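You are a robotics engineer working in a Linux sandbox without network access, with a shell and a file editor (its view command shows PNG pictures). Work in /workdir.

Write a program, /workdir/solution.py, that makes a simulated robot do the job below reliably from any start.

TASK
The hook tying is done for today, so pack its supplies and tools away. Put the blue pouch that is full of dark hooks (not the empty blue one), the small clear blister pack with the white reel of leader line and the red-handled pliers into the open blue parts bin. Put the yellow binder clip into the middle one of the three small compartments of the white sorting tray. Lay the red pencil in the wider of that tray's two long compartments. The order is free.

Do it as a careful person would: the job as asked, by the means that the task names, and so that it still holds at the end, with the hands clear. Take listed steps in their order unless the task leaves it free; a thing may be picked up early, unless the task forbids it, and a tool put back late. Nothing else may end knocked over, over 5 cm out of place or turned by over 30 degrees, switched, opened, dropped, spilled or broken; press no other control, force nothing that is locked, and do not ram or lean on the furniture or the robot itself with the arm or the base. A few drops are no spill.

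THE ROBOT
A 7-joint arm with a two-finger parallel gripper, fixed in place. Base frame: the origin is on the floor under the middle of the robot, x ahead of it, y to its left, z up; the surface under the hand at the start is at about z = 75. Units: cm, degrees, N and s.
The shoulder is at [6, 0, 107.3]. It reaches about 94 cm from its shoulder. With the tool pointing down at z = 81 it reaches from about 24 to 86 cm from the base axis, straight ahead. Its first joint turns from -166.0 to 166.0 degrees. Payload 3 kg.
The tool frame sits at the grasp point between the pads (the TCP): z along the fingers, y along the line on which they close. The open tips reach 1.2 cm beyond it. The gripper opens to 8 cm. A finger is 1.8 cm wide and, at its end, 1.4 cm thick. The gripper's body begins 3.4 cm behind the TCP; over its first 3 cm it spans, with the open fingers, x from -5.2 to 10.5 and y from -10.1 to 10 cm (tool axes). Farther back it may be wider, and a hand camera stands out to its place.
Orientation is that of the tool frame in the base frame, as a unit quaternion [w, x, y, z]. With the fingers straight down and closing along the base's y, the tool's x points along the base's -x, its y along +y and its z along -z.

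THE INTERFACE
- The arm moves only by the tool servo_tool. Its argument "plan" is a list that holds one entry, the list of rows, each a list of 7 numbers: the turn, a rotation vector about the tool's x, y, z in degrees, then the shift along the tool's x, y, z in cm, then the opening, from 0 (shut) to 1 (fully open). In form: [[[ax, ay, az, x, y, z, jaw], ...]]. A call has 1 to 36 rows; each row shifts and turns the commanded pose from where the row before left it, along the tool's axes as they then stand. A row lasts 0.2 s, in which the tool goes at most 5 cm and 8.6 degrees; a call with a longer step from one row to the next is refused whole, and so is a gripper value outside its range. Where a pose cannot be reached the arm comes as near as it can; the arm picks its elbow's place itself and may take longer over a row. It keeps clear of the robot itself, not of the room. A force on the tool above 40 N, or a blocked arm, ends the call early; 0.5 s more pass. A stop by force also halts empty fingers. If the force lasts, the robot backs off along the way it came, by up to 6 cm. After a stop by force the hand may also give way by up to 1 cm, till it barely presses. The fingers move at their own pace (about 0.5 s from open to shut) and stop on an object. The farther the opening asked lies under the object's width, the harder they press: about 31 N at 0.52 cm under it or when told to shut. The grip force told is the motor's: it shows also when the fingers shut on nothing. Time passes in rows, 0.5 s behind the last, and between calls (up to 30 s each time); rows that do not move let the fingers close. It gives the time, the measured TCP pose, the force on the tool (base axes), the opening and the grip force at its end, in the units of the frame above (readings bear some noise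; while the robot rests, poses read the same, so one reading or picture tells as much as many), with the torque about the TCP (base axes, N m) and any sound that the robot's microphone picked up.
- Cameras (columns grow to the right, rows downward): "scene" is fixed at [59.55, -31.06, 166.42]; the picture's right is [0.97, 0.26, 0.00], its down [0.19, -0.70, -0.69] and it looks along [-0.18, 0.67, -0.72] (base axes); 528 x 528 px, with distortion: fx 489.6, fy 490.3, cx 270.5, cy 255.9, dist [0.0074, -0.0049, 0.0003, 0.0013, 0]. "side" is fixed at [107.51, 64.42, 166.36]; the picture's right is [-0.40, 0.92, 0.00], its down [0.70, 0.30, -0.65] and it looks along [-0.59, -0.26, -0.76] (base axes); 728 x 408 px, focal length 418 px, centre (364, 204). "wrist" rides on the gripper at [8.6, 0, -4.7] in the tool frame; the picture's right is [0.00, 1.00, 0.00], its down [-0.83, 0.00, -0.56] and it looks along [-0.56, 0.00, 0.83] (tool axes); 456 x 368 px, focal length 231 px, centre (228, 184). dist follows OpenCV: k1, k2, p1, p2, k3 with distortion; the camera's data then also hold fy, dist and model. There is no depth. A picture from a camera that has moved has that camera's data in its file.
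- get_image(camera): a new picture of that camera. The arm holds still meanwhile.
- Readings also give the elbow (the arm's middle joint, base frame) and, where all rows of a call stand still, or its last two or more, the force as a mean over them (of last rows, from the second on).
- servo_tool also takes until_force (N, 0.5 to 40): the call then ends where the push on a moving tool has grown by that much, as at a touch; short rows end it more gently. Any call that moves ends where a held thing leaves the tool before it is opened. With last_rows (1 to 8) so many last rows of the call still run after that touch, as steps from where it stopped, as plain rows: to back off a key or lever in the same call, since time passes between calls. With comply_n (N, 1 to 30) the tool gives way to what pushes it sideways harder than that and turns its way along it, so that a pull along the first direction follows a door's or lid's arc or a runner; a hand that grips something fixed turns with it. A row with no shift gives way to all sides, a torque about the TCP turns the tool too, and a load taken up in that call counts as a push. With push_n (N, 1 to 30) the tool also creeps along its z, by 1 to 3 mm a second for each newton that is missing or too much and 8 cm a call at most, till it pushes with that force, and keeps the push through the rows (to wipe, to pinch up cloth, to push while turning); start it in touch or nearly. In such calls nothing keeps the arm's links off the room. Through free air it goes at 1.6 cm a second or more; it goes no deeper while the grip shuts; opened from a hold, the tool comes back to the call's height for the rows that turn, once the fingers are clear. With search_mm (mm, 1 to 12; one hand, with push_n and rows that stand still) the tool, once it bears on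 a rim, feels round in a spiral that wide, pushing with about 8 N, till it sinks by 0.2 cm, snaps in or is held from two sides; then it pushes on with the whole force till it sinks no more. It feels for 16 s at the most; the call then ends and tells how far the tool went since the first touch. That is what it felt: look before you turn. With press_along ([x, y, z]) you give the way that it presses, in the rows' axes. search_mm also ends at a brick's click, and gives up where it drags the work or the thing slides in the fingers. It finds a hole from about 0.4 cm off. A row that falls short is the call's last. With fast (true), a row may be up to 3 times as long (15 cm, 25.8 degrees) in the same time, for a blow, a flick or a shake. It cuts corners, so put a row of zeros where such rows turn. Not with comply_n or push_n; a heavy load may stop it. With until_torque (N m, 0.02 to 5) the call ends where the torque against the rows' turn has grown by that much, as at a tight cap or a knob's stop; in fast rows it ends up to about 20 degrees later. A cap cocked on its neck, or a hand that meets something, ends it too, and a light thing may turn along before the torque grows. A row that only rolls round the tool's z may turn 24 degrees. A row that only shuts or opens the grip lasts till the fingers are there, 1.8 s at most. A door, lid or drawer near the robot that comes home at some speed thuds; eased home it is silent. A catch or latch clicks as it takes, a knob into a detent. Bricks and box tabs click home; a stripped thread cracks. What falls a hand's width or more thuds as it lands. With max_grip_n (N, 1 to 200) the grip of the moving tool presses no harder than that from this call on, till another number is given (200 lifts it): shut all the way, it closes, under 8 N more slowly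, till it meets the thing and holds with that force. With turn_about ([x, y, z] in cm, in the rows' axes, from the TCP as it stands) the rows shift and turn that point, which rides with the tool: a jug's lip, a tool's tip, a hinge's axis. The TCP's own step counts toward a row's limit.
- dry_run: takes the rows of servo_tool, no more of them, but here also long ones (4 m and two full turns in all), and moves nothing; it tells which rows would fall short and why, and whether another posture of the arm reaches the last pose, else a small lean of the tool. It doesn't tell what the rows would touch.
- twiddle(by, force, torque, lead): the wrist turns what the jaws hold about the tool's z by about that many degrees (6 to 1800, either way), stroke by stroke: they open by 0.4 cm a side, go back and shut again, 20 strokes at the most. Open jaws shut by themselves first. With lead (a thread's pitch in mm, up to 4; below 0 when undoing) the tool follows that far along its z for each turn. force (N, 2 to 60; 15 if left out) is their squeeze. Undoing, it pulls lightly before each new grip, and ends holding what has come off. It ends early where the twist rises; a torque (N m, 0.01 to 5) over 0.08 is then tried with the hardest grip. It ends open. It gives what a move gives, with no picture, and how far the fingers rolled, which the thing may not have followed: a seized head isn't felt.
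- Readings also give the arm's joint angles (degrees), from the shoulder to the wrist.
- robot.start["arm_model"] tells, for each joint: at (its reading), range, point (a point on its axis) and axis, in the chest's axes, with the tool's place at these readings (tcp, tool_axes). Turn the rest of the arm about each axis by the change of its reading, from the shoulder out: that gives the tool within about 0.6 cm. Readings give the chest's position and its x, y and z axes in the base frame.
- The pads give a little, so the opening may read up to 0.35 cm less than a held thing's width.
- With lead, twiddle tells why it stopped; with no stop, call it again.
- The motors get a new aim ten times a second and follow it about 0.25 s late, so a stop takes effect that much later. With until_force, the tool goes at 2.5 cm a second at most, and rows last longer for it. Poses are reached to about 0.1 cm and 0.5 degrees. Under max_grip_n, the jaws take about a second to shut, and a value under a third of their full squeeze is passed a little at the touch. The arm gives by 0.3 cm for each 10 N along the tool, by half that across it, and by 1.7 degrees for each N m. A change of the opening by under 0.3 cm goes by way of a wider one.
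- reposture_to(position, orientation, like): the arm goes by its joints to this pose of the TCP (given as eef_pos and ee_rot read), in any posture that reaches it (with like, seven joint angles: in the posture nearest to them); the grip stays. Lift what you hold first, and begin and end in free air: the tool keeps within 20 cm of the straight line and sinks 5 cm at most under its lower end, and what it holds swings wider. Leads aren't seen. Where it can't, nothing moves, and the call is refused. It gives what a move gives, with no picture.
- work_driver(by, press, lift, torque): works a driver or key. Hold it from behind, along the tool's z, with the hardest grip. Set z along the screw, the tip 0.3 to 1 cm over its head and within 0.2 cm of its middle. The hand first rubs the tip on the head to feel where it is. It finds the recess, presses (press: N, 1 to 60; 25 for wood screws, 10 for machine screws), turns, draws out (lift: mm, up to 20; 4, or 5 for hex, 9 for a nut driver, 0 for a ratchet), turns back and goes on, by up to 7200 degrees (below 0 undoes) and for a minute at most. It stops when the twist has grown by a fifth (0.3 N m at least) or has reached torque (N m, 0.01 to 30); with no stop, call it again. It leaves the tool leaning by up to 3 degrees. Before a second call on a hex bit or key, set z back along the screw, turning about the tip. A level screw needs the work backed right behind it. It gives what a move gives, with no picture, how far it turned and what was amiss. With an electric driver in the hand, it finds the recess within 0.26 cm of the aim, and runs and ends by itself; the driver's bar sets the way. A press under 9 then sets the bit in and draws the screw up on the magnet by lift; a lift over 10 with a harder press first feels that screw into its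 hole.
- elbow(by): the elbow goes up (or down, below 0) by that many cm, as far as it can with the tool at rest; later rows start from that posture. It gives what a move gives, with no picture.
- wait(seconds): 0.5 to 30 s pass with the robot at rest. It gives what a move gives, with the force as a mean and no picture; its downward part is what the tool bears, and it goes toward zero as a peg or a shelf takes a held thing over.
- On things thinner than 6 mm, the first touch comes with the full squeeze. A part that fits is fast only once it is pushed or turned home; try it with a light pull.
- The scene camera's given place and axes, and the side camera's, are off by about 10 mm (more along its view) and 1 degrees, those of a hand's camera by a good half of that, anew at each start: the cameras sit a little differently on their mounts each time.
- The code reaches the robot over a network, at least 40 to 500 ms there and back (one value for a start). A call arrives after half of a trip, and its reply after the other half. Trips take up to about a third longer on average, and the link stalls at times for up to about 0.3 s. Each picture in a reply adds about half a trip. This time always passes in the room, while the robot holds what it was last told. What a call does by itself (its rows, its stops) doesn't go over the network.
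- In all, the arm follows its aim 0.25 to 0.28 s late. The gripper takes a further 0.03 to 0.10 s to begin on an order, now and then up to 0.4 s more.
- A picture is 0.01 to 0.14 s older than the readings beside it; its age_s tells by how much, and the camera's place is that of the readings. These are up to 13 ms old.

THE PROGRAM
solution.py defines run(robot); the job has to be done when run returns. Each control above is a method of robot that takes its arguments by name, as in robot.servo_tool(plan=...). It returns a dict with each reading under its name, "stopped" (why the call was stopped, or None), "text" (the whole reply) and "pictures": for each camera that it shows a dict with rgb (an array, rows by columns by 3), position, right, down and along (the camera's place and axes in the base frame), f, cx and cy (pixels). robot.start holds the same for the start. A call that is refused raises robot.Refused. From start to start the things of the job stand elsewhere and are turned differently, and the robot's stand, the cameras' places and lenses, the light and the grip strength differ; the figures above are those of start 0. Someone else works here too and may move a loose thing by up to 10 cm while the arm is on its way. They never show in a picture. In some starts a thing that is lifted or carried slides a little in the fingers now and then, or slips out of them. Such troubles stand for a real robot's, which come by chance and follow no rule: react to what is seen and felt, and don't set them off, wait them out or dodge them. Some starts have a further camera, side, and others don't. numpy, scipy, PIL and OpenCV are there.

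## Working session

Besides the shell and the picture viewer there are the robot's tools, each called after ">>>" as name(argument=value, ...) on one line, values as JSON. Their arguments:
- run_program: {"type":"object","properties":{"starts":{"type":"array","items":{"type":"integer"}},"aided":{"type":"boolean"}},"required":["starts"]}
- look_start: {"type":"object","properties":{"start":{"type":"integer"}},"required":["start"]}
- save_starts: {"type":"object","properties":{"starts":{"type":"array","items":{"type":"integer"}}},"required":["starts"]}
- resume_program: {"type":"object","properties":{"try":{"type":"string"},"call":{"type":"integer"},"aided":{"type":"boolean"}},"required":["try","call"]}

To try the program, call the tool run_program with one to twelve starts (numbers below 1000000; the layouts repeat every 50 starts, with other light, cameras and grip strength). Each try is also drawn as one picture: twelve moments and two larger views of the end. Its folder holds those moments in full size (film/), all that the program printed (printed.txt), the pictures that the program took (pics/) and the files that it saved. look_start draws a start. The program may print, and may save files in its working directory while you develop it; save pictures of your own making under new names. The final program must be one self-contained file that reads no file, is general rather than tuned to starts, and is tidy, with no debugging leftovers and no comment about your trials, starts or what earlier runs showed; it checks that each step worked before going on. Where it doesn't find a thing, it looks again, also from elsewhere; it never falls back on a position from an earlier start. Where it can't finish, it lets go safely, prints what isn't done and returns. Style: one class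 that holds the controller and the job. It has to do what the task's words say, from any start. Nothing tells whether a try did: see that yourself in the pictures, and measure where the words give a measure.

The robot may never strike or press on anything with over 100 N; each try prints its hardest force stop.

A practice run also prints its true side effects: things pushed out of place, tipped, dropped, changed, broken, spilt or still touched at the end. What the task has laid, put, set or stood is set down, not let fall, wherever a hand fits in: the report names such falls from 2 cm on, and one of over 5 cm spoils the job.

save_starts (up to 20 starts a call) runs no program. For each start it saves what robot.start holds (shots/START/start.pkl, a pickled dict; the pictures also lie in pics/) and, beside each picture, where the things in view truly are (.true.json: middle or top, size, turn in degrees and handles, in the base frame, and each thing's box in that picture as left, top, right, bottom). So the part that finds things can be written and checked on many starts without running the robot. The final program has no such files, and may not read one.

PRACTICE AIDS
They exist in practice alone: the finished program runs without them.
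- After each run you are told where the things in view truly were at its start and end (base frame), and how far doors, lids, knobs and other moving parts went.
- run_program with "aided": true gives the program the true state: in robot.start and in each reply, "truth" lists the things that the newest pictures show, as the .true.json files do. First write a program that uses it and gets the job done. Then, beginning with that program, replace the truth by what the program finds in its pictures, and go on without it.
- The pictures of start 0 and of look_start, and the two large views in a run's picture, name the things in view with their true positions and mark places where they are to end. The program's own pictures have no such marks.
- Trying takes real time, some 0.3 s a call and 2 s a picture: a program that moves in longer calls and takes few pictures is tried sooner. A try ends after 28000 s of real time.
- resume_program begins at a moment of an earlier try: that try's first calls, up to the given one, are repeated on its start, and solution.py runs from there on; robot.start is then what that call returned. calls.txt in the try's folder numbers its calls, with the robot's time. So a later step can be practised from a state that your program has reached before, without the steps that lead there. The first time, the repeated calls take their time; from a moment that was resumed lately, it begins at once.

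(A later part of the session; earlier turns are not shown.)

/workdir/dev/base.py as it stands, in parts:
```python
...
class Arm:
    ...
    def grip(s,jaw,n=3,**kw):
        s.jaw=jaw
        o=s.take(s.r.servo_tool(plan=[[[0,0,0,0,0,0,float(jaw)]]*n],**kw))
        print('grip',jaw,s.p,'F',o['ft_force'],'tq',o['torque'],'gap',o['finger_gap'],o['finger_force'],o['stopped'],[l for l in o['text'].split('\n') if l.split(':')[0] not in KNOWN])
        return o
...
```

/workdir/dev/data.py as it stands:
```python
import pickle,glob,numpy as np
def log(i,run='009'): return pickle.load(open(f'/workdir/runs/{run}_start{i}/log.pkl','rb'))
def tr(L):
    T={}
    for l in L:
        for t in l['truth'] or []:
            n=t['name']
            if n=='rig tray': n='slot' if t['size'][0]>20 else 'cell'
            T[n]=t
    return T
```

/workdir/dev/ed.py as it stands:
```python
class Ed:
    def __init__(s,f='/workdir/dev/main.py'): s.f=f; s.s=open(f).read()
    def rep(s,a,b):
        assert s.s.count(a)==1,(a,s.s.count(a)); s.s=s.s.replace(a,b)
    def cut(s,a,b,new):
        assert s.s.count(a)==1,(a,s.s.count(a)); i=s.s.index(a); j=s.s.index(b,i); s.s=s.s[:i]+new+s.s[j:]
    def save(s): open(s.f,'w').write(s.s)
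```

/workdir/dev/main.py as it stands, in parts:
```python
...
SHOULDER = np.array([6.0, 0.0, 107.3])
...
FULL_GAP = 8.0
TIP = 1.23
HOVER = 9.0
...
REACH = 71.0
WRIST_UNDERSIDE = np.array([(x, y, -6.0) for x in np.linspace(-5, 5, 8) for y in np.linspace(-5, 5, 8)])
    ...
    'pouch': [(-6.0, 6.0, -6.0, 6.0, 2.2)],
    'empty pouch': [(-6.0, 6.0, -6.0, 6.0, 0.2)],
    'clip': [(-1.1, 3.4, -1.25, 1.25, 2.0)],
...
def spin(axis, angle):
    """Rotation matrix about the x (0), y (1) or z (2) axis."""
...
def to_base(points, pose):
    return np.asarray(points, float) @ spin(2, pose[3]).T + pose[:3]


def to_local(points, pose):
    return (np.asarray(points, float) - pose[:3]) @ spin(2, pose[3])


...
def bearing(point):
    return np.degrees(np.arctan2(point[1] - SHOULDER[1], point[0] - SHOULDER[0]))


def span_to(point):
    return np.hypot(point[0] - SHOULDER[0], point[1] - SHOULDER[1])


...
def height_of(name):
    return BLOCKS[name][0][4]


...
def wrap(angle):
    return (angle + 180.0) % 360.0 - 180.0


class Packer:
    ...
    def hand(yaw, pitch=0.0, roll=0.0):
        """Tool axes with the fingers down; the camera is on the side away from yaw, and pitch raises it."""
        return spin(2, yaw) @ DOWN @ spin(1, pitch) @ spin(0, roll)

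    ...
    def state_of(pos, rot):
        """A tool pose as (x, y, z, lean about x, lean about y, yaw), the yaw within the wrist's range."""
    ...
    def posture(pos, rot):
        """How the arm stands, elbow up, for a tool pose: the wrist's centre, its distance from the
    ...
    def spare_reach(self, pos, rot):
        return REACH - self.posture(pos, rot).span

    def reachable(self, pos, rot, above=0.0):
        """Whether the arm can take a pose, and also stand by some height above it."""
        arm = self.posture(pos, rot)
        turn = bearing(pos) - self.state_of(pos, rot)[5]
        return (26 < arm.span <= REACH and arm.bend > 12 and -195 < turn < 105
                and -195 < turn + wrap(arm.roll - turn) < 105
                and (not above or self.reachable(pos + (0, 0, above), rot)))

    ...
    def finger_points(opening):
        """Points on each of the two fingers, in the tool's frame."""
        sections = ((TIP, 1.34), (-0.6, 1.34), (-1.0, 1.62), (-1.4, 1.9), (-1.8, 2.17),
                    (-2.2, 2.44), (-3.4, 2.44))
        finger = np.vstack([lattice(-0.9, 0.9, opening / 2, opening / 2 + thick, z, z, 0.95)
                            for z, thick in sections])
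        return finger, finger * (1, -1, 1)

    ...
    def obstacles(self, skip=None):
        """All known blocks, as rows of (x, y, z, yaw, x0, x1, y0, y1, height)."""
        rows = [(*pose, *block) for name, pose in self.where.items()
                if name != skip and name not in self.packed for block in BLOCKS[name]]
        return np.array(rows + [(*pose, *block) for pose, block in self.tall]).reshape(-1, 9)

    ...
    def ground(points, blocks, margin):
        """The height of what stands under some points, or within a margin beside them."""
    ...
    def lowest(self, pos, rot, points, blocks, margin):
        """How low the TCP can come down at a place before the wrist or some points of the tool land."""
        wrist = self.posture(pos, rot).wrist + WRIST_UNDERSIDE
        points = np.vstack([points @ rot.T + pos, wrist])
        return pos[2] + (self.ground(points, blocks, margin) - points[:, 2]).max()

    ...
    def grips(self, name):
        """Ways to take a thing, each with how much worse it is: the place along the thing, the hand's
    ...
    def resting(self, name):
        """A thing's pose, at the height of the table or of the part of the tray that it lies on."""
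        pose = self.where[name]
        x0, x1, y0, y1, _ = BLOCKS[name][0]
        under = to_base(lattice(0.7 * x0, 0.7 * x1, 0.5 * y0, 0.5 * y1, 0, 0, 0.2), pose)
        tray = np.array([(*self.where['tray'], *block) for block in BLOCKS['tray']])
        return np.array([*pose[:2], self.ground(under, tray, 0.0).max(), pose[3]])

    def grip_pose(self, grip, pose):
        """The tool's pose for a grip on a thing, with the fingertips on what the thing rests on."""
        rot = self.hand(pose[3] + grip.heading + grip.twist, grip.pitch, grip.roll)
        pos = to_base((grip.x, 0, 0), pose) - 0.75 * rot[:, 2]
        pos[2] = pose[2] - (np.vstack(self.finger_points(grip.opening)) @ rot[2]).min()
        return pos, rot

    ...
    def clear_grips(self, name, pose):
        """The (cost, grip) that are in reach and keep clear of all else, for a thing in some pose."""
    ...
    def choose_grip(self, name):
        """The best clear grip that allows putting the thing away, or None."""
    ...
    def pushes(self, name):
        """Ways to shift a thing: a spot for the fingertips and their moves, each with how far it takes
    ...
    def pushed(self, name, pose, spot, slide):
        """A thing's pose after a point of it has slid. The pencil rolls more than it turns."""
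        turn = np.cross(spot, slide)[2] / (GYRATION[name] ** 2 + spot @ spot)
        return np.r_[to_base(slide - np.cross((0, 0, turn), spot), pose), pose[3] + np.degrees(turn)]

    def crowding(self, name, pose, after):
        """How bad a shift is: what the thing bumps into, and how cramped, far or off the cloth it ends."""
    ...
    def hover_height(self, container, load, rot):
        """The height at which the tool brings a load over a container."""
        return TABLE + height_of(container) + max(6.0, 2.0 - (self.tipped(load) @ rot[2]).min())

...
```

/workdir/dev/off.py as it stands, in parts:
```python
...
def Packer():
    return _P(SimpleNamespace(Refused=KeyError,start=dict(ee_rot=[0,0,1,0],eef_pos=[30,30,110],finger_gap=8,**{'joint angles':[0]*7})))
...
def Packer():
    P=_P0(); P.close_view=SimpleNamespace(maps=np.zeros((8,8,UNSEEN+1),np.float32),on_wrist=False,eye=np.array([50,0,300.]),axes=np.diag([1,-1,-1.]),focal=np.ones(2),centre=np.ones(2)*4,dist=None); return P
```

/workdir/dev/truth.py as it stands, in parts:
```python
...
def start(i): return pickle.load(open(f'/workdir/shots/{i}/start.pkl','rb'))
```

>>> run_program(starts=[35,36,37,38,39,40,41,42,43,44])

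```text
start 35: the program ran to its end; ended at 352 s after 170 calls; force stops 0; side effects: none; picture: runs/041_start35/film.png
truly, at the start (base frame, cm): hook pouch middle [83.3, -3.1, 76.0]; leader line pack middle [63.7, 11.5, 76.0], turned -70.0 degrees; binder clip middle [52.1, -1.1, 75.4], turned 1.0 degrees; rig tray top [48.5, 41.7, 75.4], turned -80.0 degrees; pliers middle [55.1, -26.3, 75.8], turned -135.0 degrees; pencil middle [85.5, -26.1, 75.4], turned 138.0 degrees; rig tray top [54.3, 42.8, 75.4], turned -80.0 degrees
truly, at the end (base frame, cm): hook pouch middle [73.8, -51.9, 78.7]; leader line pack middle [77.7, -52.4, 78.0], turned -84.0 degrees; binder clip middle [48.5, 41.9, 75.8], turned 100.0 degrees; rig tray top [48.5, 41.7, 75.4], turned -80.0 degrees; pliers middle [78.0, -52.9, 76.2], turned 100.0 degrees; pencil middle [54.5, 42.4, 75.8], turned 100.0 degrees; rig tray top [54.3, 42.8, 75.4], turned -80.0 degrees; clip jaw middle [48.7, 40.9, 76.3], turned to -0.0 degrees (shut 0.0, open 24.0); sorting tray middle [52.2, 42.4, 76.7], turned -80.0 degrees
truly, parts that move: clip jaw turns from 0 (shut) to 24 (open) degrees: -0 at the start, -0 to -0 on the way, -0 at the end
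Trouble: the pliers did not stay in place
Trouble: stopped in row 26: the held thing left the tool; the commanded pose is now the measured one
Everything is put away.

start 36: the program ran to its end; ended at 313 s after 149 calls; force stops 0; side effects: none; picture: runs/041_start36/film.png
truly, at the start (base frame, cm): hook pouch middle [54.0, 56.7, 76.0]; blue bin top [66.1, 8.0, 75.4], turned 162.0 degrees; leader line pack middle [28.5, 45.6, 76.0], turned 173.0 degrees; rig tray top [5.3, 60.7, 75.4], turned 13.0 degrees; pliers middle [34.0, 31.1, 75.8], turned -107.0 degrees; pencil middle [68.4, 47.1, 75.4], turned -152.0 degrees; rig tray top [4.0, 66.5, 75.4], turned 13.0 degrees
truly, at the end (base frame, cm): hook pouch middle [69.7, 10.3, 78.0]; blue bin top [66.1, 8.0, 75.4], turned 162.0 degrees; leader line pack middle [65.0, 11.2, 77.8], turned 74.0 degrees; rig tray top [5.3, 60.7, 75.4], turned 13.0 degrees; pliers middle [65.6, 9.0, 76.2], turned -108.0 degrees; pencil middle [4.5, 67.1, 75.8], turned -167.0 degrees; rig tray top [4.0, 66.5, 75.4], turned 13.0 degrees; clip jaw middle [5.4, 60.1, 76.3], turned to -0.0 degrees (shut 0.0, open 24.0); sorting tray middle [4.5, 64.4, 76.7], turned 13.0 degrees
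truly, parts that move: clip jaw turns from 0 (shut) to 24 (open) degrees: -0 at the start, -0 to -0 on the way, -0 at the end
Trouble: no proper hold on the pencil
Everything is put away.

start 37: the program ran to its end; ended at 595 s after 227 calls; force stops 1, the hardest at 40 N; side effects: none; picture: runs/041_start37/film.png
truly, at the start (base frame, cm): hook pouch middle [57.5, 60.3, 76.0]; blue bin top [69.4, 26.5, 75.4], turned 64.0 degrees; leader line pack middle [33.1, 33.7, 76.0], turned -47.0 degrees; binder clip middle [32.0, 56.2, 75.4], turned -163.0 degrees; rig tray top [5.6, 74.0, 75.4], turned -138.0 degrees; pliers middle [42.7, 43.1, 75.8], turned 149.0 degrees; pencil middle [78.5, 42.5, 75.4], turned 108.0 degrees; rig tray top [9.6, 69.6, 75.4], turned -138.0 degrees
truly, at the end (base frame, cm): hook pouch middle [71.6, 25.4, 80.2]; blue bin top [69.4, 26.5, 75.4], turned 64.0 degrees; leader line pack middle [71.6, 25.6, 77.8], turned 154.0 degrees; binder clip middle [5.8, 74.5, 75.8], turned 131.0 degrees; rig tray top [5.8, 74.1, 75.4], turned -138.0 degrees; pliers middle [70.2, 27.1, 76.2], turned 154.0 degrees; pencil middle [79.4, 43.0, 75.4], turned 108.0 degrees; rig tray top [9.8, 69.7, 75.4], turned -138.0 degrees; sorting tray middle [8.3, 71.3, 76.7], turned -138.0 degrees; clip jaw middle [6.4, 73.7, 76.3], turned to -0.0 degrees (shut 0.0, open 24.0)
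truly, parts that move: clip jaw turns from 0 (shut) to 24 (open) degrees: -0 at the start, -0 to -0 on the way, -0 at the end
Trouble: there is no room to get at the pencil
Trouble: stopped in row 4: the force on the tool passed its limit at 40 N (the readings are from after the stop); the commanded pose is now the measured one
Trouble: there is no room to get at the pencil
Trouble: there is no room to get at the pencil
Trouble: there is no room to get at the pencil
Trouble: there is no room to get at the pencil
Trouble: there is no room to get at the pencil
Trouble: there is no room to get at the pencil
Trouble: there is no room to get at the pencil
Trouble: there is no room to get at the pencil
Trouble: there is no room to get at the pencil
Trouble: there is no room to get at the pencil
Trouble: there is no room to get at the pencil
Not put away: pencil

start 38: the program ran to its end; ended at 514 s after 206 calls; force stops 0; side effects: none; picture: runs/041_start38/film.png
truly, at the start (base frame, cm): hook pouch middle [73.3, 16.9, 76.0]; blue bin top [51.9, -16.9, 75.4], turned -67.0 degrees; leader line pack middle [55.9, 24.1, 76.0], turned -3.0 degrees; binder clip middle [49.8, 33.7, 75.4], turned 20.0 degrees; rig tray top [44.8, 59.5, 75.4], turned -5.0 degrees; pliers middle [47.3, 11.5, 75.8], turned -88.0 degrees; pencil middle [92.3, -12.1, 75.4], turned 89.0 degrees; rig tray top [45.3, 65.4, 75.4], turned -5.0 degrees; parts bin middle [51.9, -16.9, 81.2], turned -67.0 degrees
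truly, at the end (base frame, cm): hook pouch middle [49.5, -17.1, 79.8]; leader line pack middle [49.0, -16.6, 77.8], turned -156.0 degrees; binder clip middle [44.6, 59.7, 75.8], turned 85.0 degrees; rig tray top [44.7, 59.5, 75.4], turned -5.0 degrees; pliers middle [51.6, -17.8, 76.2], turned 23.0 degrees; pencil middle [45.5, 65.3, 75.8], turned 175.0 degrees; rig tray top [45.2, 65.4, 75.4], turned -5.0 degrees; clip jaw middle [44.5, 58.7, 76.3], turned to -0.0 degrees (shut 0.0, open 24.0); sorting tray middle [45.0, 63.3, 76.7], turned -5.0 degrees
truly, parts that move: clip jaw turns from 0 (shut) to 24 (open) degrees: -0 at the start, -0 to -0 on the way, -0 at the end
Trouble: no proper hold on the pencil
Trouble: stopped in row 5: the held thing left the tool; the commanded pose is now the measured one
Everything is put away.

start 39: the program ran to its end; ended at 290 s after 129 calls; force stops 0; side effects: none; picture: runs/041_start39/film.png
truly, at the start (base frame, cm): hook pouch middle [54.0, 56.7, 76.0]; leader line pack middle [43.5, 42.9, 76.0], turned 27.0 degrees; binder clip middle [18.1, 42.4, 75.4], turned 142.0 degrees; rig tray top [6.8, 61.6, 75.4], turned 129.0 degrees; pliers middle [31.4, 31.2, 75.8], turned 115.0 degrees; pencil middle [78.6, 23.8, 75.4], turned 41.0 degrees; rig tray top [2.2, 57.9, 75.4], turned 129.0 degrees; clip jaw middle [18.9, 41.7, 75.9], turned to -0.0 degrees (shut 0.0, open 24.0)
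truly, at the end (base frame, cm): hook pouch middle [76.0, 39.0, 79.9]; leader line pack middle [75.1, 37.6, 77.8], turned -44.0 degrees; binder clip middle [6.8, 61.8, 75.8], turned 131.0 degrees; rig tray top [6.8, 61.6, 75.4], turned 129.0 degrees; pliers middle [75.0, 40.3, 76.2], turned 136.0 degrees; pencil middle [3.0, 57.3, 75.8], turned 129.0 degrees; rig tray top [2.2, 57.9, 75.4], turned 129.0 degrees; sorting tray middle [3.9, 59.2, 76.7], turned 129.0 degrees; clip jaw middle [7.5, 61.0, 76.3], turned to -0.0 degrees (shut 0.0, open 24.0)
truly, parts that move: clip jaw turns from 0 (shut) to 24 (open) degrees: -0 at the start, -0 to -0 on the way, -0 at the end
Everything is put away.

start 40: the program ran to its end; ended at 278 s after 130 calls; force stops 0; side effects: none; picture: runs/041_start40/film.png
truly, at the start (base frame, cm): hook pouch middle [54.0, 49.7, 76.0]; blue bin top [63.6, 15.1, 75.4], turned 64.0 degrees; leader line pack middle [37.5, 41.5, 76.0], turned -104.0 degrees; binder clip middle [17.3, 33.2, 75.4], turned 0.0 degrees; rig tray top [8.0, 57.4, 75.4], turned -143.0 degrees; pliers middle [37.4, 22.5, 75.8], turned 11.0 degrees; pencil middle [79.5, 35.1, 75.4], turned 135.0 degrees; rig tray top [11.5, 52.7, 75.4], turned -143.0 degrees; parts bin middle [63.6, 15.1, 81.2], turned 64.0 degrees
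truly, at the end (base frame, cm): hook pouch middle [67.1, 16.6, 78.3]; leader line pack middle [64.9, 11.9, 77.7], turned 156.0 degrees; binder clip middle [7.8, 57.6, 75.8], turned 123.0 degrees; rig tray top [7.9, 57.4, 75.4], turned -143.0 degrees; pliers middle [63.4, 14.2, 76.2], turned -27.0 degrees; pencil middle [11.5, 52.2, 75.8], turned -143.0 degrees; rig tray top [11.4, 52.6, 75.4], turned -143.0 degrees; sorting tray middle [10.2, 54.3, 76.7], turned -143.0 degrees; clip jaw middle [8.4, 56.8, 76.3], turned to -0.0 degrees (shut 0.0, open 24.0)
truly, parts that move: clip jaw turns from 0 (shut) to 24 (open) degrees: -0 at the start, -0 to -0 on the way, -0 at the end
Everything is put away.

start 41: the program ran to its end; ended at 290 s after 133 calls; force stops 0; side effects: none; picture: runs/041_start41/film.png
truly, at the start (base frame, cm): hook pouch middle [57.5, 53.2, 76.0]; blue bin top [70.1, 3.8, 75.4], turned -135.0 degrees; leader line pack middle [46.2, 40.7, 76.0], turned -136.0 degrees; rig tray top [13.4, 56.3, 75.4], turned 40.0 degrees; pliers middle [37.7, 24.6, 75.8], turned -121.0 degrees; pencil middle [79.2, 48.1, 75.4], turned 61.0 degrees; rig tray top [9.6, 60.8, 75.4], turned 40.0 degrees; parts bin middle [70.1, 3.8, 81.2], turned -135.0 degrees
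truly, at the end (base frame, cm): hook pouch middle [69.0, 8.5, 77.9]; blue bin top [70.1, 3.8, 75.4], turned -135.0 degrees; leader line pack middle [66.5, 4.2, 77.8], turned 135.0 degrees; binder clip middle [13.7, 56.7, 75.8], turned -48.0 degrees; rig tray top [13.5, 56.3, 75.4], turned 40.0 degrees; pliers middle [69.0, 3.8, 76.2], turned -45.0 degrees; pencil middle [10.5, 61.6, 75.8], turned -142.0 degrees; rig tray top [9.7, 60.9, 75.4], turned 40.0 degrees; clip jaw middle [13.1, 57.5, 76.3], turned to -0.0 degrees (shut 0.0, open 24.0); sorting tray middle [11.0, 59.3, 76.7], turned 40.0 degrees
truly, parts that move: clip jaw turns from 0 (shut) to 24 (open) degrees: -0 at the start, -0 to -0 on the way, -0 at the end
Everything is put away.

start 42: the program ran to its end; ended at 342 s after 150 calls; force stops 0; side effects: none; picture: runs/041_start42/film.png
truly, at the start (base frame, cm): hook pouch middle [57.5, 53.2, 76.0]; blue bin top [66.2, 5.8, 75.4], turned -29.0 degrees; leader line pack middle [32.5, 45.4, 76.0], turned 69.0 degrees; binder clip middle [18.8, 44.5, 75.4], turned -34.0 degrees; rig tray top [3.9, 58.1, 75.4], turned -60.0 degrees; pliers middle [43.0, 26.1, 75.8], turned -82.0 degrees; pencil middle [76.5, 33.1, 75.4], turned 111.0 degrees; rig tray top [9.0, 61.0, 75.4], turned -60.0 degrees
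truly, at the end (base frame, cm): hook pouch middle [65.6, 2.7, 79.9]; blue bin top [66.2, 5.8, 75.4], turned -29.0 degrees; leader line pack middle [63.8, 4.1, 77.9], turned -119.0 degrees; binder clip middle [3.8, 57.9, 75.8], turned 30.0 degrees; rig tray top [3.9, 58.0, 75.4], turned -60.0 degrees; pliers middle [65.4, 5.8, 76.2], turned -119.0 degrees; pencil middle [8.9, 61.4, 75.8], turned -60.0 degrees; rig tray top [9.1, 61.0, 75.4], turned -60.0 degrees; clip jaw middle [2.9, 57.4, 76.3], turned to -0.0 degrees (shut 0.0, open 24.0); sorting tray middle [7.2, 59.9, 76.7], turned -60.0 degrees
truly, parts that move: clip jaw turns from 0 (shut) to 24 (open) degrees: -0 at the start, -0 to -0 on the way, -0 at the end
Trouble: stopped in row 8: the held thing left the tool; the commanded pose is now the measured one
Everything is put away.

start 43: the program ran to its end; ended at 371 s after 175 calls; force stops 0; side effects: none; picture: runs/041_start43/film.png
truly, at the start (base frame, cm): hook pouch middle [50.5, 53.2, 76.0]; blue bin top [55.2, 24.1, 75.4], turned -151.0 degrees; leader line pack middle [24.5, 27.2, 76.0], turned -78.0 degrees; binder clip middle [11.4, 40.9, 75.4], turned -58.0 degrees; rig tray top [-1.7, 63.0, 75.4], turned -68.0 degrees; pliers middle [28.9, 43.4, 75.8], turned 114.0 degrees; pencil middle [73.3, 30.8, 75.4], turned -66.0 degrees; rig tray top [3.8, 65.1, 75.4], turned -68.0 degrees; parts bin middle [55.2, 24.1, 81.2], turned -151.0 degrees
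truly, at the end (base frame, cm): hook pouch middle [54.5, 31.5, 79.1]; blue bin top [55.2, 24.1, 75.4], turned -151.0 degrees; leader line pack middle [54.2, 26.6, 77.8], turned 123.0 degrees; binder clip middle [-1.8, 63.0, 75.8], turned 21.0 degrees; rig tray top [-1.7, 63.0, 75.4], turned -69.0 degrees; pliers middle [55.3, 24.8, 76.2], turned 123.0 degrees; pencil middle [3.4, 65.9, 75.8], turned -68.0 degrees; rig tray top [3.8, 65.1, 75.4], turned -69.0 degrees; clip jaw middle [-2.7, 62.6, 76.3], turned to -0.0 degrees (shut 0.0, open 24.0); sorting tray middle [1.8, 64.3, 76.7], turned -69.0 degrees
truly, parts that move: clip jaw turns from 0 (shut) to 24 (open) degrees: -0 at the start, -0 to -0 on the way, -0 at the end
Trouble: the pliers did not stay in place
Trouble: a finger landed on something beside the pliers
Trouble: stopped in row 1: the held thing left the tool; the commanded pose is now the measured one
Everything is put away.

start 44: the program ran to its end; ended at 315 s after 145 calls; force stops 0; side effects: none; picture: runs/041_start44/film.png
truly, at the start (base frame, cm): hook pouch middle [78.3, 1.9, 76.0]; blue bin top [66.0, -31.4, 75.4], turned -149.0 degrees; leader line pack middle [40.5, 8.4, 76.0], turned -7.0 degrees; binder clip middle [42.6, 18.6, 75.4], turned -102.0 degrees; rig tray top [45.8, 41.5, 75.4], turned -81.0 degrees; pliers middle [47.6, -7.2, 75.8], turned 48.0 degrees; pencil middle [70.9, -13.0, 75.4], turned -173.0 degrees; rig tray top [51.6, 42.4, 75.4], turned -81.0 degrees
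truly, at the end (base frame, cm): hook pouch middle [64.1, -27.3, 79.4]; blue bin top [66.0, -31.4, 75.4], turned -149.0 degrees; leader line pack middle [64.5, -29.3, 77.8], turned -59.0 degrees; binder clip middle [45.6, 41.5, 75.8], turned -81.0 degrees; rig tray top [45.7, 41.5, 75.4], turned -81.0 degrees; pliers middle [64.9, -31.1, 76.2], turned -59.0 degrees; pencil middle [51.5, 43.3, 75.8], turned -82.0 degrees; rig tray top [51.5, 42.4, 75.4], turned -81.0 degrees; clip jaw middle [45.5, 42.5, 76.3], turned to -0.0 degrees (shut 0.0, open 24.0); sorting tray middle [49.4, 42.1, 76.7], turned -81.0 degrees
truly, parts that move: clip jaw turns from 0 (shut) to 24 (open) degrees: -0 at the start, -0 to -0 on the way, -0 at the end
Trouble: the pencil did not stay in place
Everything is put away.
```

View /workdir/runs/041_start37/film.png

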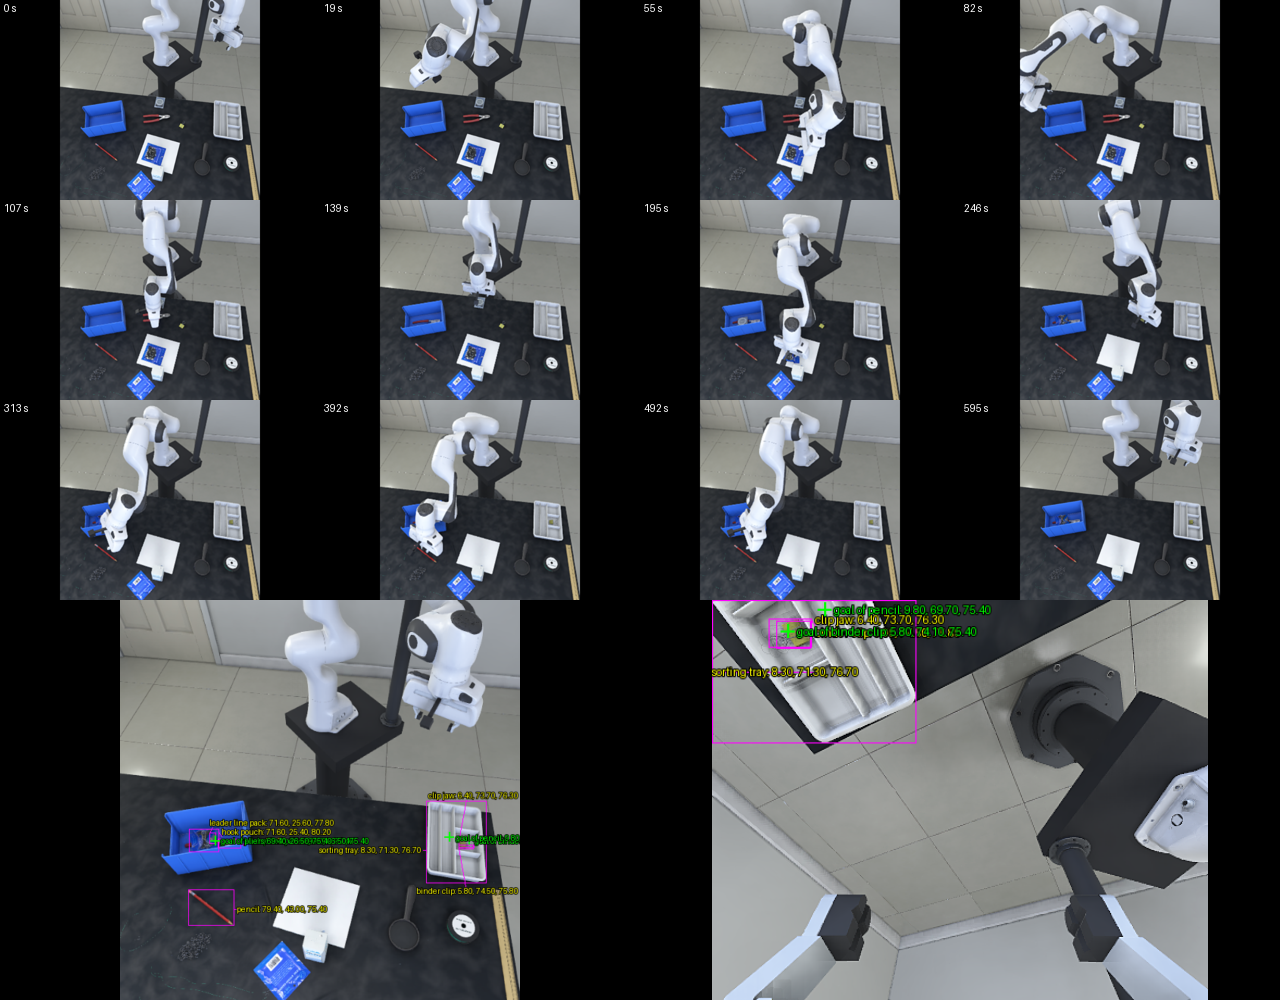

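```bash
cd /workdir; sed -n 108,150p runs/041_start37/calls.txt | cut -c1-150; ls runs/041_start37/pics | wc -l; cat dev/hard.py | head -40
```

```text
108 257.9 s servo_tool
109 260.8 s servo_tool
110 261.1 s get_image
111 266.6 s servo_tool
112 266.9 s get_image
113 270.6 s servo_tool
114 275.7 s servo_tool
115 276.0 s get_image
116 281.3 s servo_tool
117 281.6 s get_image
118 288.6 s servo_tool
119 290.4 s servo_tool
120 294.0 s servo_tool
121 296.4 s servo_tool
122 298.2 s servo_tool
123 299.9 s servo_tool
124 301.9 s servo_tool
125 306.8 s servo_tool
126 307.1 s get_image
127 312.5 s servo_tool
128 312.8 s get_image
129 319.5 s servo_tool
130 321.5 s servo_tool
131 325.1 s servo_tool
132 327.5 s servo_tool
133 329.4 s servo_tool
134 331.0 s servo_tool
135 333.0 s servo_tool
136 337.9 s servo_tool
137 338.2 s get_image
138 343.5 s servo_tool
139 343.8 s get_image
140 350.4 s servo_tool
141 352.3 s servo_tool
142 355.9 s servo_tool
143 357.3 s servo_tool
144 358.7 s servo_tool
145 360.7 s servo_tool
146 365.9 s servo_tool
147 366.2 s get_image
148 371.4 s servo_tool
149 371.7 s get_image
150 378.9 s servo_tool
160
from off import *
import re,glob
def layout(run,name='pencil'):
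    r='/workdir/runs/'+run; tr=open(r+'/trace.txt').read(); i=tr.find('> choose_grip('+name)
    v,pose=re.findall(r'match\('+name+r',V(\d+).*\[([^\]]*)\]\)\n',tr[:i])[-1]; v=int(v); L=pickle.load(open(r+'/log.pkl','rb'))
    P=Packer(); P.where=dict(L[v]['where']); P.where[name]=np.array(pose.split(),float); P.mount=L[v]['mount']; P.close_view=mkview(P,L[v]); P.packed=set(list(GOALS)[:list(GOALS).index(name)])
    m=re.search(r'find_tall_things.*= (.*)',tr).group(1)
    for a,b in re.findall(r'\(\[([^\]]*)\],\(([^)]*)\)\)',m): P.tall.append((np.array(a.split(),float),tuple(float(x) for x in b.split(','))))
    return P
HARD=['029_start30','029_start20','029_start17','029_start31','029_start24','026_start78','022_start26']
```

```bash
cd /workdir/dev; export OMP_NUM_THREADS=1 OPENBLAS_NUM_THREADS=1; cat > t33.py <<'EOF'
from off import *
import collections,time
def case(pencil=(78.5,42.5,75,108)):
    P=Packer(); P.where={'bin':np.array([69.4,26.5,75,64.]),'tray':np.array([8.2,71.2,75,-138.]),'pencil':np.array(pencil,float),'empty pouch':np.array([72.3,69.8,75,0])}
    P.tall=[(np.array([62.4,71.1,75,40.]),(-3.5,3.5,-2.8,2.8,12.6))]; P.packed={'pliers','pack','pouch','clip'}
    return P
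if __name__=='__main__':
    P=case(); P.pushes_made['pencil']=2; pose=P.where['pencil']; blocks=P.obstacles('pencil')
    rows=[]
    for cost,g in P.grips('pencil'):
        pos,rot=P.grip_pose(g,pose); pts=np.vstack([P.body+(0,0,.4),*P.finger_points(g.opening)])
        sp=P.spare_reach(pos,rot)
        if sp>-1.5: rows.append((round(sp,1),P.reachable(pos,rot,HOVER),round(P.lowest(pos,rot,pts,blocks,.5)-pos[2],1),g.x,g.heading,g.twist,g.pitch,g.roll))
    for r in sorted(rows,key=lambda r:(r[2]>0.3,-r[0]))[:16]: print(r)
    print('pushes')
    points=np.vstack([P.body,*P.finger_points(0.)])
    for spot,moves in P.pushes('pencil'):
        ok=[]
        for pitch in (0,-15,20,-25,30,-35,40,50):
          for yaw in range(0,360,10):
            rot=P.hand(yaw,pitch); pos=to_base(spot+(0,0,.9*abs(rot[2,0])),pose)-TIP*rot[:,2]
            if P.reachable(pos,rot,HOVER) and P.lowest(pos,rot,points,blocks,.4)<pos[2]+.32: ok.append((yaw,pitch))
        print(spot,'span %.1f'%span_to(to_base(spot,pose)),ok[:12])
EOF
python t33.py
```

```text
(np.float64(1.1), np.False_, np.float64(0.2), 0, 180, -45, 20, -6)
(np.float64(0.5), np.False_, np.float64(0.0), 0, 180, -45, 28, 6)
(np.float64(0.4), np.False_, np.float64(0.0), 0, 180, -30, 20, -6)
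(np.float64(0.3), np.False_, np.float64(0.3), 4, 180, -45, 20, -6)
(np.float64(0.1), np.False_, np.float64(0.0), 0, 180, -45, 20, 0)
(np.float64(-0.1), np.False_, np.float64(0.3), 4, 180, -45, 28, 6)
(np.float64(-0.3), np.False_, np.float64(0.0), 4, 180, -30, 20, -6)
(np.float64(-0.4), np.False_, np.float64(0.0), -4, 180, -45, 10, -6)
(np.float64(-0.6), np.False_, np.float64(0.0), 4, 0, 45, 28, 6)
(np.float64(-0.6), np.False_, np.float64(0.1), 4, 180, -15, 28, -6)
(np.float64(-0.7), np.False_, np.float64(0.0), 4, 180, -45, 20, 0)
(np.float64(-0.8), np.False_, np.float64(0.0), 6, 0, 45, 35, 6)
(np.float64(-0.8), np.False_, np.float64(0.0), 6, 180, -30, 20, -6)
(np.float64(-0.9), np.False_, np.float64(0.0), 0, 0, 45, 28, 0)
(np.float64(-0.9), np.False_, np.float64(0.0), 0, 180, -30, 20, 0)
(np.float64(-0.9), np.False_, np.float64(0.0), 0, 180, -45, 20, 6)
pushes
[-10.3    0.     0.14] span 82.4 []
[0.   2.1  0.14] span 82.0 []
[-5.    2.1   0.14] span 81.0 []
[2.   2.1  0.14] span 82.5 [(150, 30), (150, 40), (150, 50)]
[-2.    2.1   0.14] span 81.6 []
[ 0.   -2.1   0.14] span 86.1 []
[-5.   -2.1   0.14] span 85.2 []
[5.   2.1  0.14] span 83.2 [(10, -15), (20, -15), (30, -15), (40, -15), (50, -15), (170, 20), (180, 20), (190, 20), (200, 20), (0, -25), (340, -25), (350, -25)]
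[ 2.   -2.1   0.14] span 86.5 []
[-2.   -2.1   0.14] span 85.7 []
[ 5.   -2.1   0.14] span 87.3 []
[10.3   0.    0.14] span 86.8 [(180, 40)]
```

```bash
cd /workdir/dev; export OMP_NUM_THREADS=1 OPENBLAS_NUM_THREADS=1; cat > t34.py <<'EOF'
from t33 import *
P=case(); pose=P.where['pencil']; blocks=P.obstacles('pencil')
rows=[]
for x,h,tw,pi,off in itertools.product((-6,-4,0,2,4,6,7),(0,180),(0,15,-15,30,-30,45,-45),(0,10,20,28,35,42,-10,-20),(0,1.5,-1.5,2.8,-2.8)):
    g=SimpleNamespace(x=x,heading=h,twist=tw,pitch=pi,roll=0,opening=min(8,2.6+abs(tw)/25+2*abs(off)))
    if 2.6+abs(tw)/25+2*abs(off)>8.9: continue
    pos,rot=P.grip_pose(g,pose); pos=pos+rot[:,1]*off
    pts=np.vstack([P.body+(0,0,.4),*P.finger_points(g.opening)])
    sp=P.spare_reach(pos,rot)
    if P.reachable(pos,rot,HOVER):
        m=[mm for mm in (2,1.1,.5) if P.lowest(pos,rot,pts,blocks,mm)<pos[2]+.3]
        if m: rows.append((abs(tw),round(float(sp),1),m[0],x,h,tw,pi,off))
for r in sorted(rows,key=lambda r:(r[0],-r[1])): print(r[1:],end='; ')
EOF
python t34.py
```

```text
(0.2, 0.5, 2, 0, 45, 35, 1.5); (0.1, 0.5, 4, 0, -45, -20, 1.5); 
```

```bash
cd /workdir/dev; export OMP_NUM_THREADS=1 OPENBLAS_NUM_THREADS=1; cat > t35.py <<'EOF'
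from t33 import *
P=case(); pose=P.where['pencil']; blocks=P.obstacles('pencil')
for x,h,tw,pi in [(6,0,0,20),(6,0,0,35),(6,0,15,28),(6,0,30,20),(6,0,30,35),(6,0,45,20),(6,0,45,35),(4,0,45,35),(6,0,-30,-20),(6,0,-45,-20),(6,0,-45,-10),(6,180,0,20),(6,180,0,35),(0,180,0,20),(-4,180,0,20),(-6,180,0,0),(6,180,-15,28),(0,180,-15,28)]:
    off=2.8 if h==0 else -2.8
    g=SimpleNamespace(x=x,heading=h,twist=tw,pitch=pi,roll=0,opening=8)
    pos,rot=P.grip_pose(g,pose); pos=pos+rot[:,1]*off
    pts=np.vstack([P.body+(0,0,.4),*P.finger_points(g.opening)])
    a=P.posture(pos,rot); turn=bearing(pos)-P.state_of(pos,rot)[5]
    allp=np.vstack([pts@rot.T+pos,a.wrist+WRIST_UNDERSIDE]); pen=P.ground(allp,blocks,.5)-allp[:,2]; k=pen.argmax()
    print((x,h,tw,pi),'spare %.1f'%P.spare_reach(pos,rot),'turn %.0f roll %.0f'%(turn,turn+wrap(a.roll-turn)),'pen %.1f'%pen[k],'wrist' if k>=len(pts) else pts[k],'W',a.wrist)
EOF
python t35.py; python - <<'EOF'
import pickle,glob
s=pickle.load(open(sorted(glob.glob('/workdir/shots/*/start.pkl'))[0],'rb'))
am=s['arm_model']
print(am if len(str(am))<1500 else str(am)[:1500])
EOF
```

```text
(6, 0, 0, 20) spare -6.2 turn -73 roll -64 pen 0.0 [-0.9   4.    1.23] W [65.34 48.4  97.25]
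(6, 0, 0, 35) spare -8.6 turn -73 roll -59 pen 0.0 [-0.9   4.    1.23] W [64.16 53.18 96.08]
(6, 0, 15, 28) spare -4.8 turn -88 roll -74 pen 0.0 [-0.9   4.    1.23] W [62.93 48.69 95.95]
(6, 0, 30, 20) spare -2.5 turn -104 roll -92 pen 0.0 [-0.9   4.    1.23] W [63.23 44.68 95.81]
(6, 0, 30, 35) spare -2.3 turn -104 roll -82 pen 0.0 [-0.9   4.    1.23] W [60.5  47.24 94.15]
(6, 0, 45, 20) spare -1.1 turn -119 roll -107 pen 0.0 [-0.9   4.    1.23] W [62.84 42.66 95.03]
(6, 0, 45, 35) spare 0.0 turn -119 roll -90 pen 0.0 wrist W [60.42 43.46 93.48]
(4, 0, 45, 35) spare 0.6 turn -121 roll -89 pen 0.0 [-0.9   4.    1.23] W [61.13 41.51 93.55]
(6, 0, -30, -20) spare -0.1 turn -42 roll -56 pen 0.0 [0.9  4.   1.23] W [64.28 38.61 94.23]
(6, 0, -45, -20) spare 0.2 turn -27 roll -38 pen 0.0 [0.9  4.   1.23] W [63.05 39.56 93.53]
(6, 0, -45, -10) spare -2.2 turn -27 roll -30 pen 0.0 [0.9  4.   1.23] W [65.11 41.5  95.43]
(6, 180, 0, 20) spare -2.2 turn 107 roll 95 pen 0.0 [-0.9   4.    1.23] W [68.11 37.03 95.68]
(6, 180, 0, 35) spare -1.8 turn 107 roll 85 pen 5.1 [ -4.3  -8.8 -10.2] W [69.24 33.59 93.96]
(0, 180, 0, 20) spare -1.2 turn 103 roll 91 pen 8.8 [ -1.8 -10.2  -3. ] W [69.76 31.87 95.89]
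(-4, 180, 0, 20) spare -0.7 turn 100 roll 86 pen 9.3 [-0.9  -6.44 -2.2 ] W [70.83 28.62 96.1 ]
(-6, 180, 0, 0) spare -1.1 turn 99 roll 99 pen 12.5 [-0.9  -5.34  1.23] W [69.82 31.99 96.93]
(6, 180, -15, 28) spare -0.1 turn 122 roll 100 pen 0.0 [-0.9   4.    1.23] W [65.78 36.25 94.09]
(0, 180, -15, 28) spare 0.8 turn 118 roll 93 pen 5.4 [ -2.4 -10.2  -7.6] W [67.48 31.39 94.55]
{'at': [69.31, -9.97, 15.3, 116.62, 2.74, 73.03, 83.57], 'range': [[-164.0, 164.0], [-99.0, 99.0], [-164.0, 164.0], [6.0, 174.0], [-164.0, 164.0], [-33.0, 179.0], [-209.0, 119.0]], 'point': [[6.0, 0.0, 0.0], [6.0, 0.0, 0.0], [4.07, -5.12, 31.12], [4.8, 2.98, 32.5], [8.78, 41.91, 29.17], [8.78, 41.91, 29.17], [9.76, 50.66, 18.47]], 'axis': [[0.0, 0.0, 1.0], [-0.9355, 0.3533, 0.0], [-0.0612, -0.162, 0.9849], [-0.9942, 0.0977, -0.0457], [0.1068, 0.9505, -0.2919], [-0.9938, 0.1116, 0.0], [0.0, 0.0, -1.0]], 'slides': [False, False, False, False, False, False, False], 'tcp': [9.76, 50.66, 8.47], 'tool_axes': [[-1.0, -0.0003, 0.0], [-0.0003, 1.0, 0.0], [0.0, 0.0, -1.0]]}
```

```bash
cd /workdir/dev; export OMP_NUM_THREADS=1 OPENBLAS_NUM_THREADS=1; cat > t36.py <<'EOF'
from t33 import *
P=case(); pose=P.where['pencil']; blocks=P.obstacles('pencil')
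points=np.vstack([P.body,*P.finger_points(0.)])
for opening,side in ((0,0),(8,1),(8,-1)):
  fp=np.vstack(P.finger_points(opening)); points=np.vstack([P.body,fp])
  for x in (-5,0,3,5,7.5):
    best=[]
    for yaw in range(0,360,10):
      for pitch in (0,10,20,30,40,50,-10,-20,-28):
        rot=P.hand(yaw,pitch)
        f=fp if not side else fp[fp[:,1]*side>0]
        # put the finger just beyond the pencil
        w=f@rot.T; low=w[:,2].min(); loc=w@spin(2,pose[3]); near=loc[loc[:,2]<low+0.9]
        tipc=(np.array([0,side*(opening/2+.67),TIP])@rot.T)@spin(2,pose[3])
        shift=np.array([x-tipc[0],-0.75-near[:,1].max(),0.1-low])
        pos=to_base(shift,pose)
        if side:
            o=(fp[fp[:,1]*side<0]@rot.T@spin(2,pose[3]))+shift; o=o[o[:,2]<1]
            if ((np.abs(o[:,1])<.8)&(np.abs(o[:,0])<9)).any(): continue
        a=P.posture(pos,rot); turn=bearing(pos)-P.state_of(pos,rot)[5]; roll=turn+wrap(a.roll-turn)
        if not(-195<turn<105 and -195<roll<105): continue
        if P.lowest(pos,rot,points,blocks,.4)<pos[2]+.3: best.append((round(float(REACH-a.span),1),yaw,pitch))
    print(opening,side,x,sorted(best)[::-1][:6])
EOF
python t36.py
```

```text
0 0 -5 [(-2.8, 220, 10), (-5.3, 130, 50), (-5.9, 210, 0), (-6.1, 220, 0), (-6.5, 300, -28), (-6.6, 290, -10)]
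0 0 0 [(-0.8, 190, 20), (-1.5, 180, 20), (-1.5, 0, -20), (-2.0, 340, -28), (-2.1, 150, 50), (-2.2, 350, -20)]
0 0 3 [(-1.6, 190, 20), (-1.6, 10, -20), (-1.8, 50, -20), (-2.2, 180, 20), (-2.2, 0, -20), (-2.3, 60, -20)]
0 0 5 [(-1.8, 160, 50), (-2.1, 190, 20), (-2.1, 10, -20), (-2.2, 50, -20), (-2.3, 160, 40), (-2.7, 60, -20)]
0 0 7.5 [(-0.9, 170, 50), (-1.7, 170, 40), (-2.7, 160, 50), (-2.8, 170, 30), (-2.9, 190, 20), (-2.9, 10, -20)]
8 1 -5 [(-1.3, 190, 20), (-2.5, 180, 20), (-3.8, 170, 20), (-4.0, 190, 10), (-5.0, 180, 10), (-5.2, 160, 20)]
8 1 0 [(-2.5, 190, 20), (-3.5, 160, 50), (-3.8, 180, 20), (-4.1, 160, 40), (-5.1, 170, 20), (-5.1, 160, 30)]
8 1 3 [(-2.1, 310, -20), (-2.2, 310, -28), (-2.5, 300, 0), (-2.5, 290, 0), (-2.5, 170, 50), (-2.8, 300, -10)]
8 1 5 [(-0.3, 330, -28), (-1.0, 330, -20), (-1.4, 320, -28), (-1.4, 180, 50), (-1.8, 320, -20), (-2.0, 190, 30)]
8 1 7.5 [(-0.2, 340, -28), (-0.8, 350, -20), (-1.0, 330, -28), (-1.2, 340, -20), (-1.5, 190, 40), (-1.6, 200, 30)]
8 -1 -5 [(-2.5, 0, -20), (-3.8, 350, -20), (-3.9, 340, -28), (-4.0, 10, -10), (-5.0, 0, -10), (-5.2, 340, -20)]
8 -1 0 [(-2.0, 50, -10), (-2.5, 10, -20), (-2.6, 110, 10), (-3.4, 210, 10), (-3.5, 100, 10), (-3.6, 110, 20)]
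8 -1 3 [(0.4, 70, -20), (0.3, 60, -20), (-0.1, 50, -20), (-1.5, 100, -10), (-1.5, 90, -10), (-1.6, 80, -10)]
8 -1 5 [(1.0, 80, -28), (0.5, 150, 50), (0.5, 90, -28), (-0.1, 150, 30), (-0.1, 80, -20), (-0.1, 70, -20)]
8 -1 7.5 [(0.5, 80, -28), (0.0, 160, 30), (-0.0, 90, -28), (-0.3, 150, 50), (-0.5, 150, 40), (-0.7, 70, -20)]
```

```bash
cd /workdir/dev; export OMP_NUM_THREADS=1 OPENBLAS_NUM_THREADS=1; cat > e36.py <<'EOF'
from ed import Ed
e=Ed()
e.cut("    def choose_push(self, name):","    def hover_height(",'''    def stances(self, name, pose, spot, way):
        """The tool's (position, axes, opening) with the shut fingertips at a spot, for a push along a way.
        One finger of the open hand reaches farther, so that may also rake the pencil in."""
        rakes = name == 'pencil' and way @ (SHOULDER - pose[:3]) > 0
        for opening, pitch, yaw in itertools.product((0.0, FULL_GAP), (0, -15, 20, -25, 30, 40), range(0, 360, 10)):
            rot = self.hand(yaw, pitch)
            pos = to_base(spot + (0, 0, 0.9 * abs(rot[2, 0])), pose) - TIP * rot[:, 2]
            if not opening:
                yield pos, rot, opening
            elif rakes and abs(rot[:, 1] @ way) > 0.7:
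                yield pos + rot[:, 1] * np.sign(rot[:, 1] @ way) * (opening / 2 + 1.1), rot, opening

    def choose_push(self, name):
        """The stance at a thing, and the shift from there, that best open a grip."""
        pose, blocks = self.resting(name), self.obstacles(name)
        points = {opening: np.vstack([self.body, *self.finger_points(opening)]) for opening in (0.0, FULL_GAP)}

        def clear(pos, rot, opening):
            return (self.reachable(pos, rot, HOVER)
                    and self.lowest(pos, rot, points[opening], blocks, 0.4) < pos[2] + 0.4 * height_of(name))

        options = []
        for spot, moves in self.pushes(name):
            way = spin(2, pose[3]) @ moves[0][0] / np.linalg.norm(moves[0][0])
            stances = [stance for stance in self.stances(name, pose, spot, way) if clear(*stance)]
            for move, slide in moves if stances else ():
                after = self.pushed(name, pose, spot, slide)
                harm, cramp = self.crowding(name, pose, after)
                options.append((harm + cramp, harm, after, spin(2, pose[3]) @ move, stances))
        best = []
        for cost, harm, after, shift, stances in sorted(options, key=first):
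            stance = next((stance for stance in stances if clear(stance[0] + shift, *stance[1:])), None)
            if stance is not None and len(best) < 20:
                ease = [grip_cost for grip_cost, _ in self.clear_grips(name, after)]
                best.append((cost + 3 * harm + np.mean(sorted(ease + [40.0] * 4)[:4]), *stance, shift))
        if not best:
            raise RuntimeError(f'there is no room to get at the {name}')
        return min(best, key=first)[1:]

''')
e.rep("""        pos, rot, shift = self.choose_push(name)
        self.jaw = 0.0
""","""        pos, rot, self.jaw, shift = self.choose_push(name)
""")
e.rep("""(2, 2.1), (5, 2.1), (-10.3, 0), (10.3, 0)]}""","""(2, 2.1), (5, 2.1), (-10.3, 0), (10.3, 0)]}""")
e.save()
EOF
python e36.py; cat > t37.py <<'EOF'
from t33 import *
rng=np.random.default_rng(0)
for trial in range(8):
    P=case(np.array([78.5,42.5,75,108])+rng.normal(size=4)*(.2,.2,0,1)+(np.array([.9,.5,0,0]) if trial>5 else 0)); s='span %.1f'%span_to(P.where['pencil'])
    for k in range(4):
        g=P.choose_grip('pencil')
        if g: s+=' GRIP %s'%[g.x,g.heading,g.twist,g.pitch,g.roll]; break
        P.pushes_made['pencil']+=1; t=time.time()
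        try: pos,rot,op,shift=P.choose_push('pencil')
        except RuntimeError: s+=' NO ROOM'; break
        pose=P.where['pencil']; tip=pos+TIP*rot[:,2]; st=P.state_of(pos,rot)
        if op: tip=tip-rot[:,1]*np.sign(rot[:,1]@shift)*5.1
        spot=to_local(tip,pose); mv=shift@spin(2,pose[3]); spot[2]=0
        P.where['pencil']=P.pushed('pencil',pose,spot,mv*(1-.7/np.linalg.norm(mv)))
        s+=' | op%d spot%s mv%s yaw%.0f lean%.0f sp%.1f %.0fs'%(op,spot[:2].round(1),mv[:2].round(1),st[5],np.hypot(*st[3:5]),P.spare_reach(pos,rot),time.time()-t)
    print(s)
EOF
python t37.py
```

```text
span 84.0 | op0 spot[5.  2.1] mv[-0.  -1.5] yaw190 lean20 sp1.5 4s | op8 spot[10.3  0. ] mv[-1.5  0. ] yaw-10 lean25 sp0.3 5s | op8 spot[10.3  0. ] mv[-1.5  0. ] yaw-20 lean25 sp0.0 4s | op0 spot[5.  2.1] mv[-0.  -1.5] yaw200 lean20 sp1.6 6s
span 84.0 | op0 spot[5.  2.1] mv[-0.  -1.5] yaw190 lean20 sp1.6 4s | op8 spot[ 5.  -2.1] mv[0.  1.5] yaw80 lean25 sp0.0 7s | op0 spot[5.  2.1] mv[-0.  -1.5] yaw190 lean20 sp1.6 7s | op8 spot[ 5.  -2.1] mv[0.  1.5] yaw80 lean25 sp0.0 7s
span 83.8 | op0 spot[5.  2.1] mv[-0.  -1.5] yaw190 lean20 sp1.7 3s | op8 spot[ 5.  -2.1] mv[0.  1.5] yaw80 lean25 sp0.1 9s | op0 spot[5.  2.1] mv[-0.  -1.5] yaw190 lean20 sp1.8 6s | op8 spot[ 5.  -2.1] mv[0.  1.5] yaw80 lean25 sp0.2 7s
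span 83.6 | op0 spot[5.  2.1] mv[-0.  -1.5] yaw190 lean20 sp1.8 3s | op0 spot[5.  2.1] mv[-0.  -1.5] yaw200 lean20 sp1.4 9s NO ROOM
span 83.9 | op0 spot[5.  2.1] mv[-0.  -1.5] yaw190 lean20 sp1.7 3s | op8 spot[ 5.  -2.1] mv[0.  1.5] yaw80 lean25 sp0.1 7s | op0 spot[5.  2.1] mv[-0.  -1.5] yaw190 lean20 sp1.7 5s | op8 spot[ 5.  -2.1] mv[0.  1.5] yaw80 lean25 sp0.1 6s
span 84.2 | op0 spot[5.  2.1] mv[-0.  -1.5] yaw200 lean20 sp1.8 4s | op8 spot[10.3 -0. ] mv[-1.5  0. ] yaw-10 lean25 sp0.2 6s | op8 spot[10.3 -0. ] mv[-1.5  0. ] yaw-10 lean25 sp0.4 4s | op0 spot[5.  2.1] mv[-0.  -1.5] yaw200 lean20 sp1.5 5s
span 85.2 NO ROOM
span 85.0 | op8 spot[10.3  0. ] mv[-1.5  0. ] yaw-10 lean25 sp0.1 3s | op8 spot[10.3  0. ] mv[-1.5  0. ] yaw-10 lean25 sp0.3 5s | op8 spot[10.3  0. ] mv[-1.5  0. ] yaw-20 lean25 sp0.1 4s | op0 spot[5.  2.1] mv[-0.  -1.5] yaw200 lean20 sp1.5 6s
```

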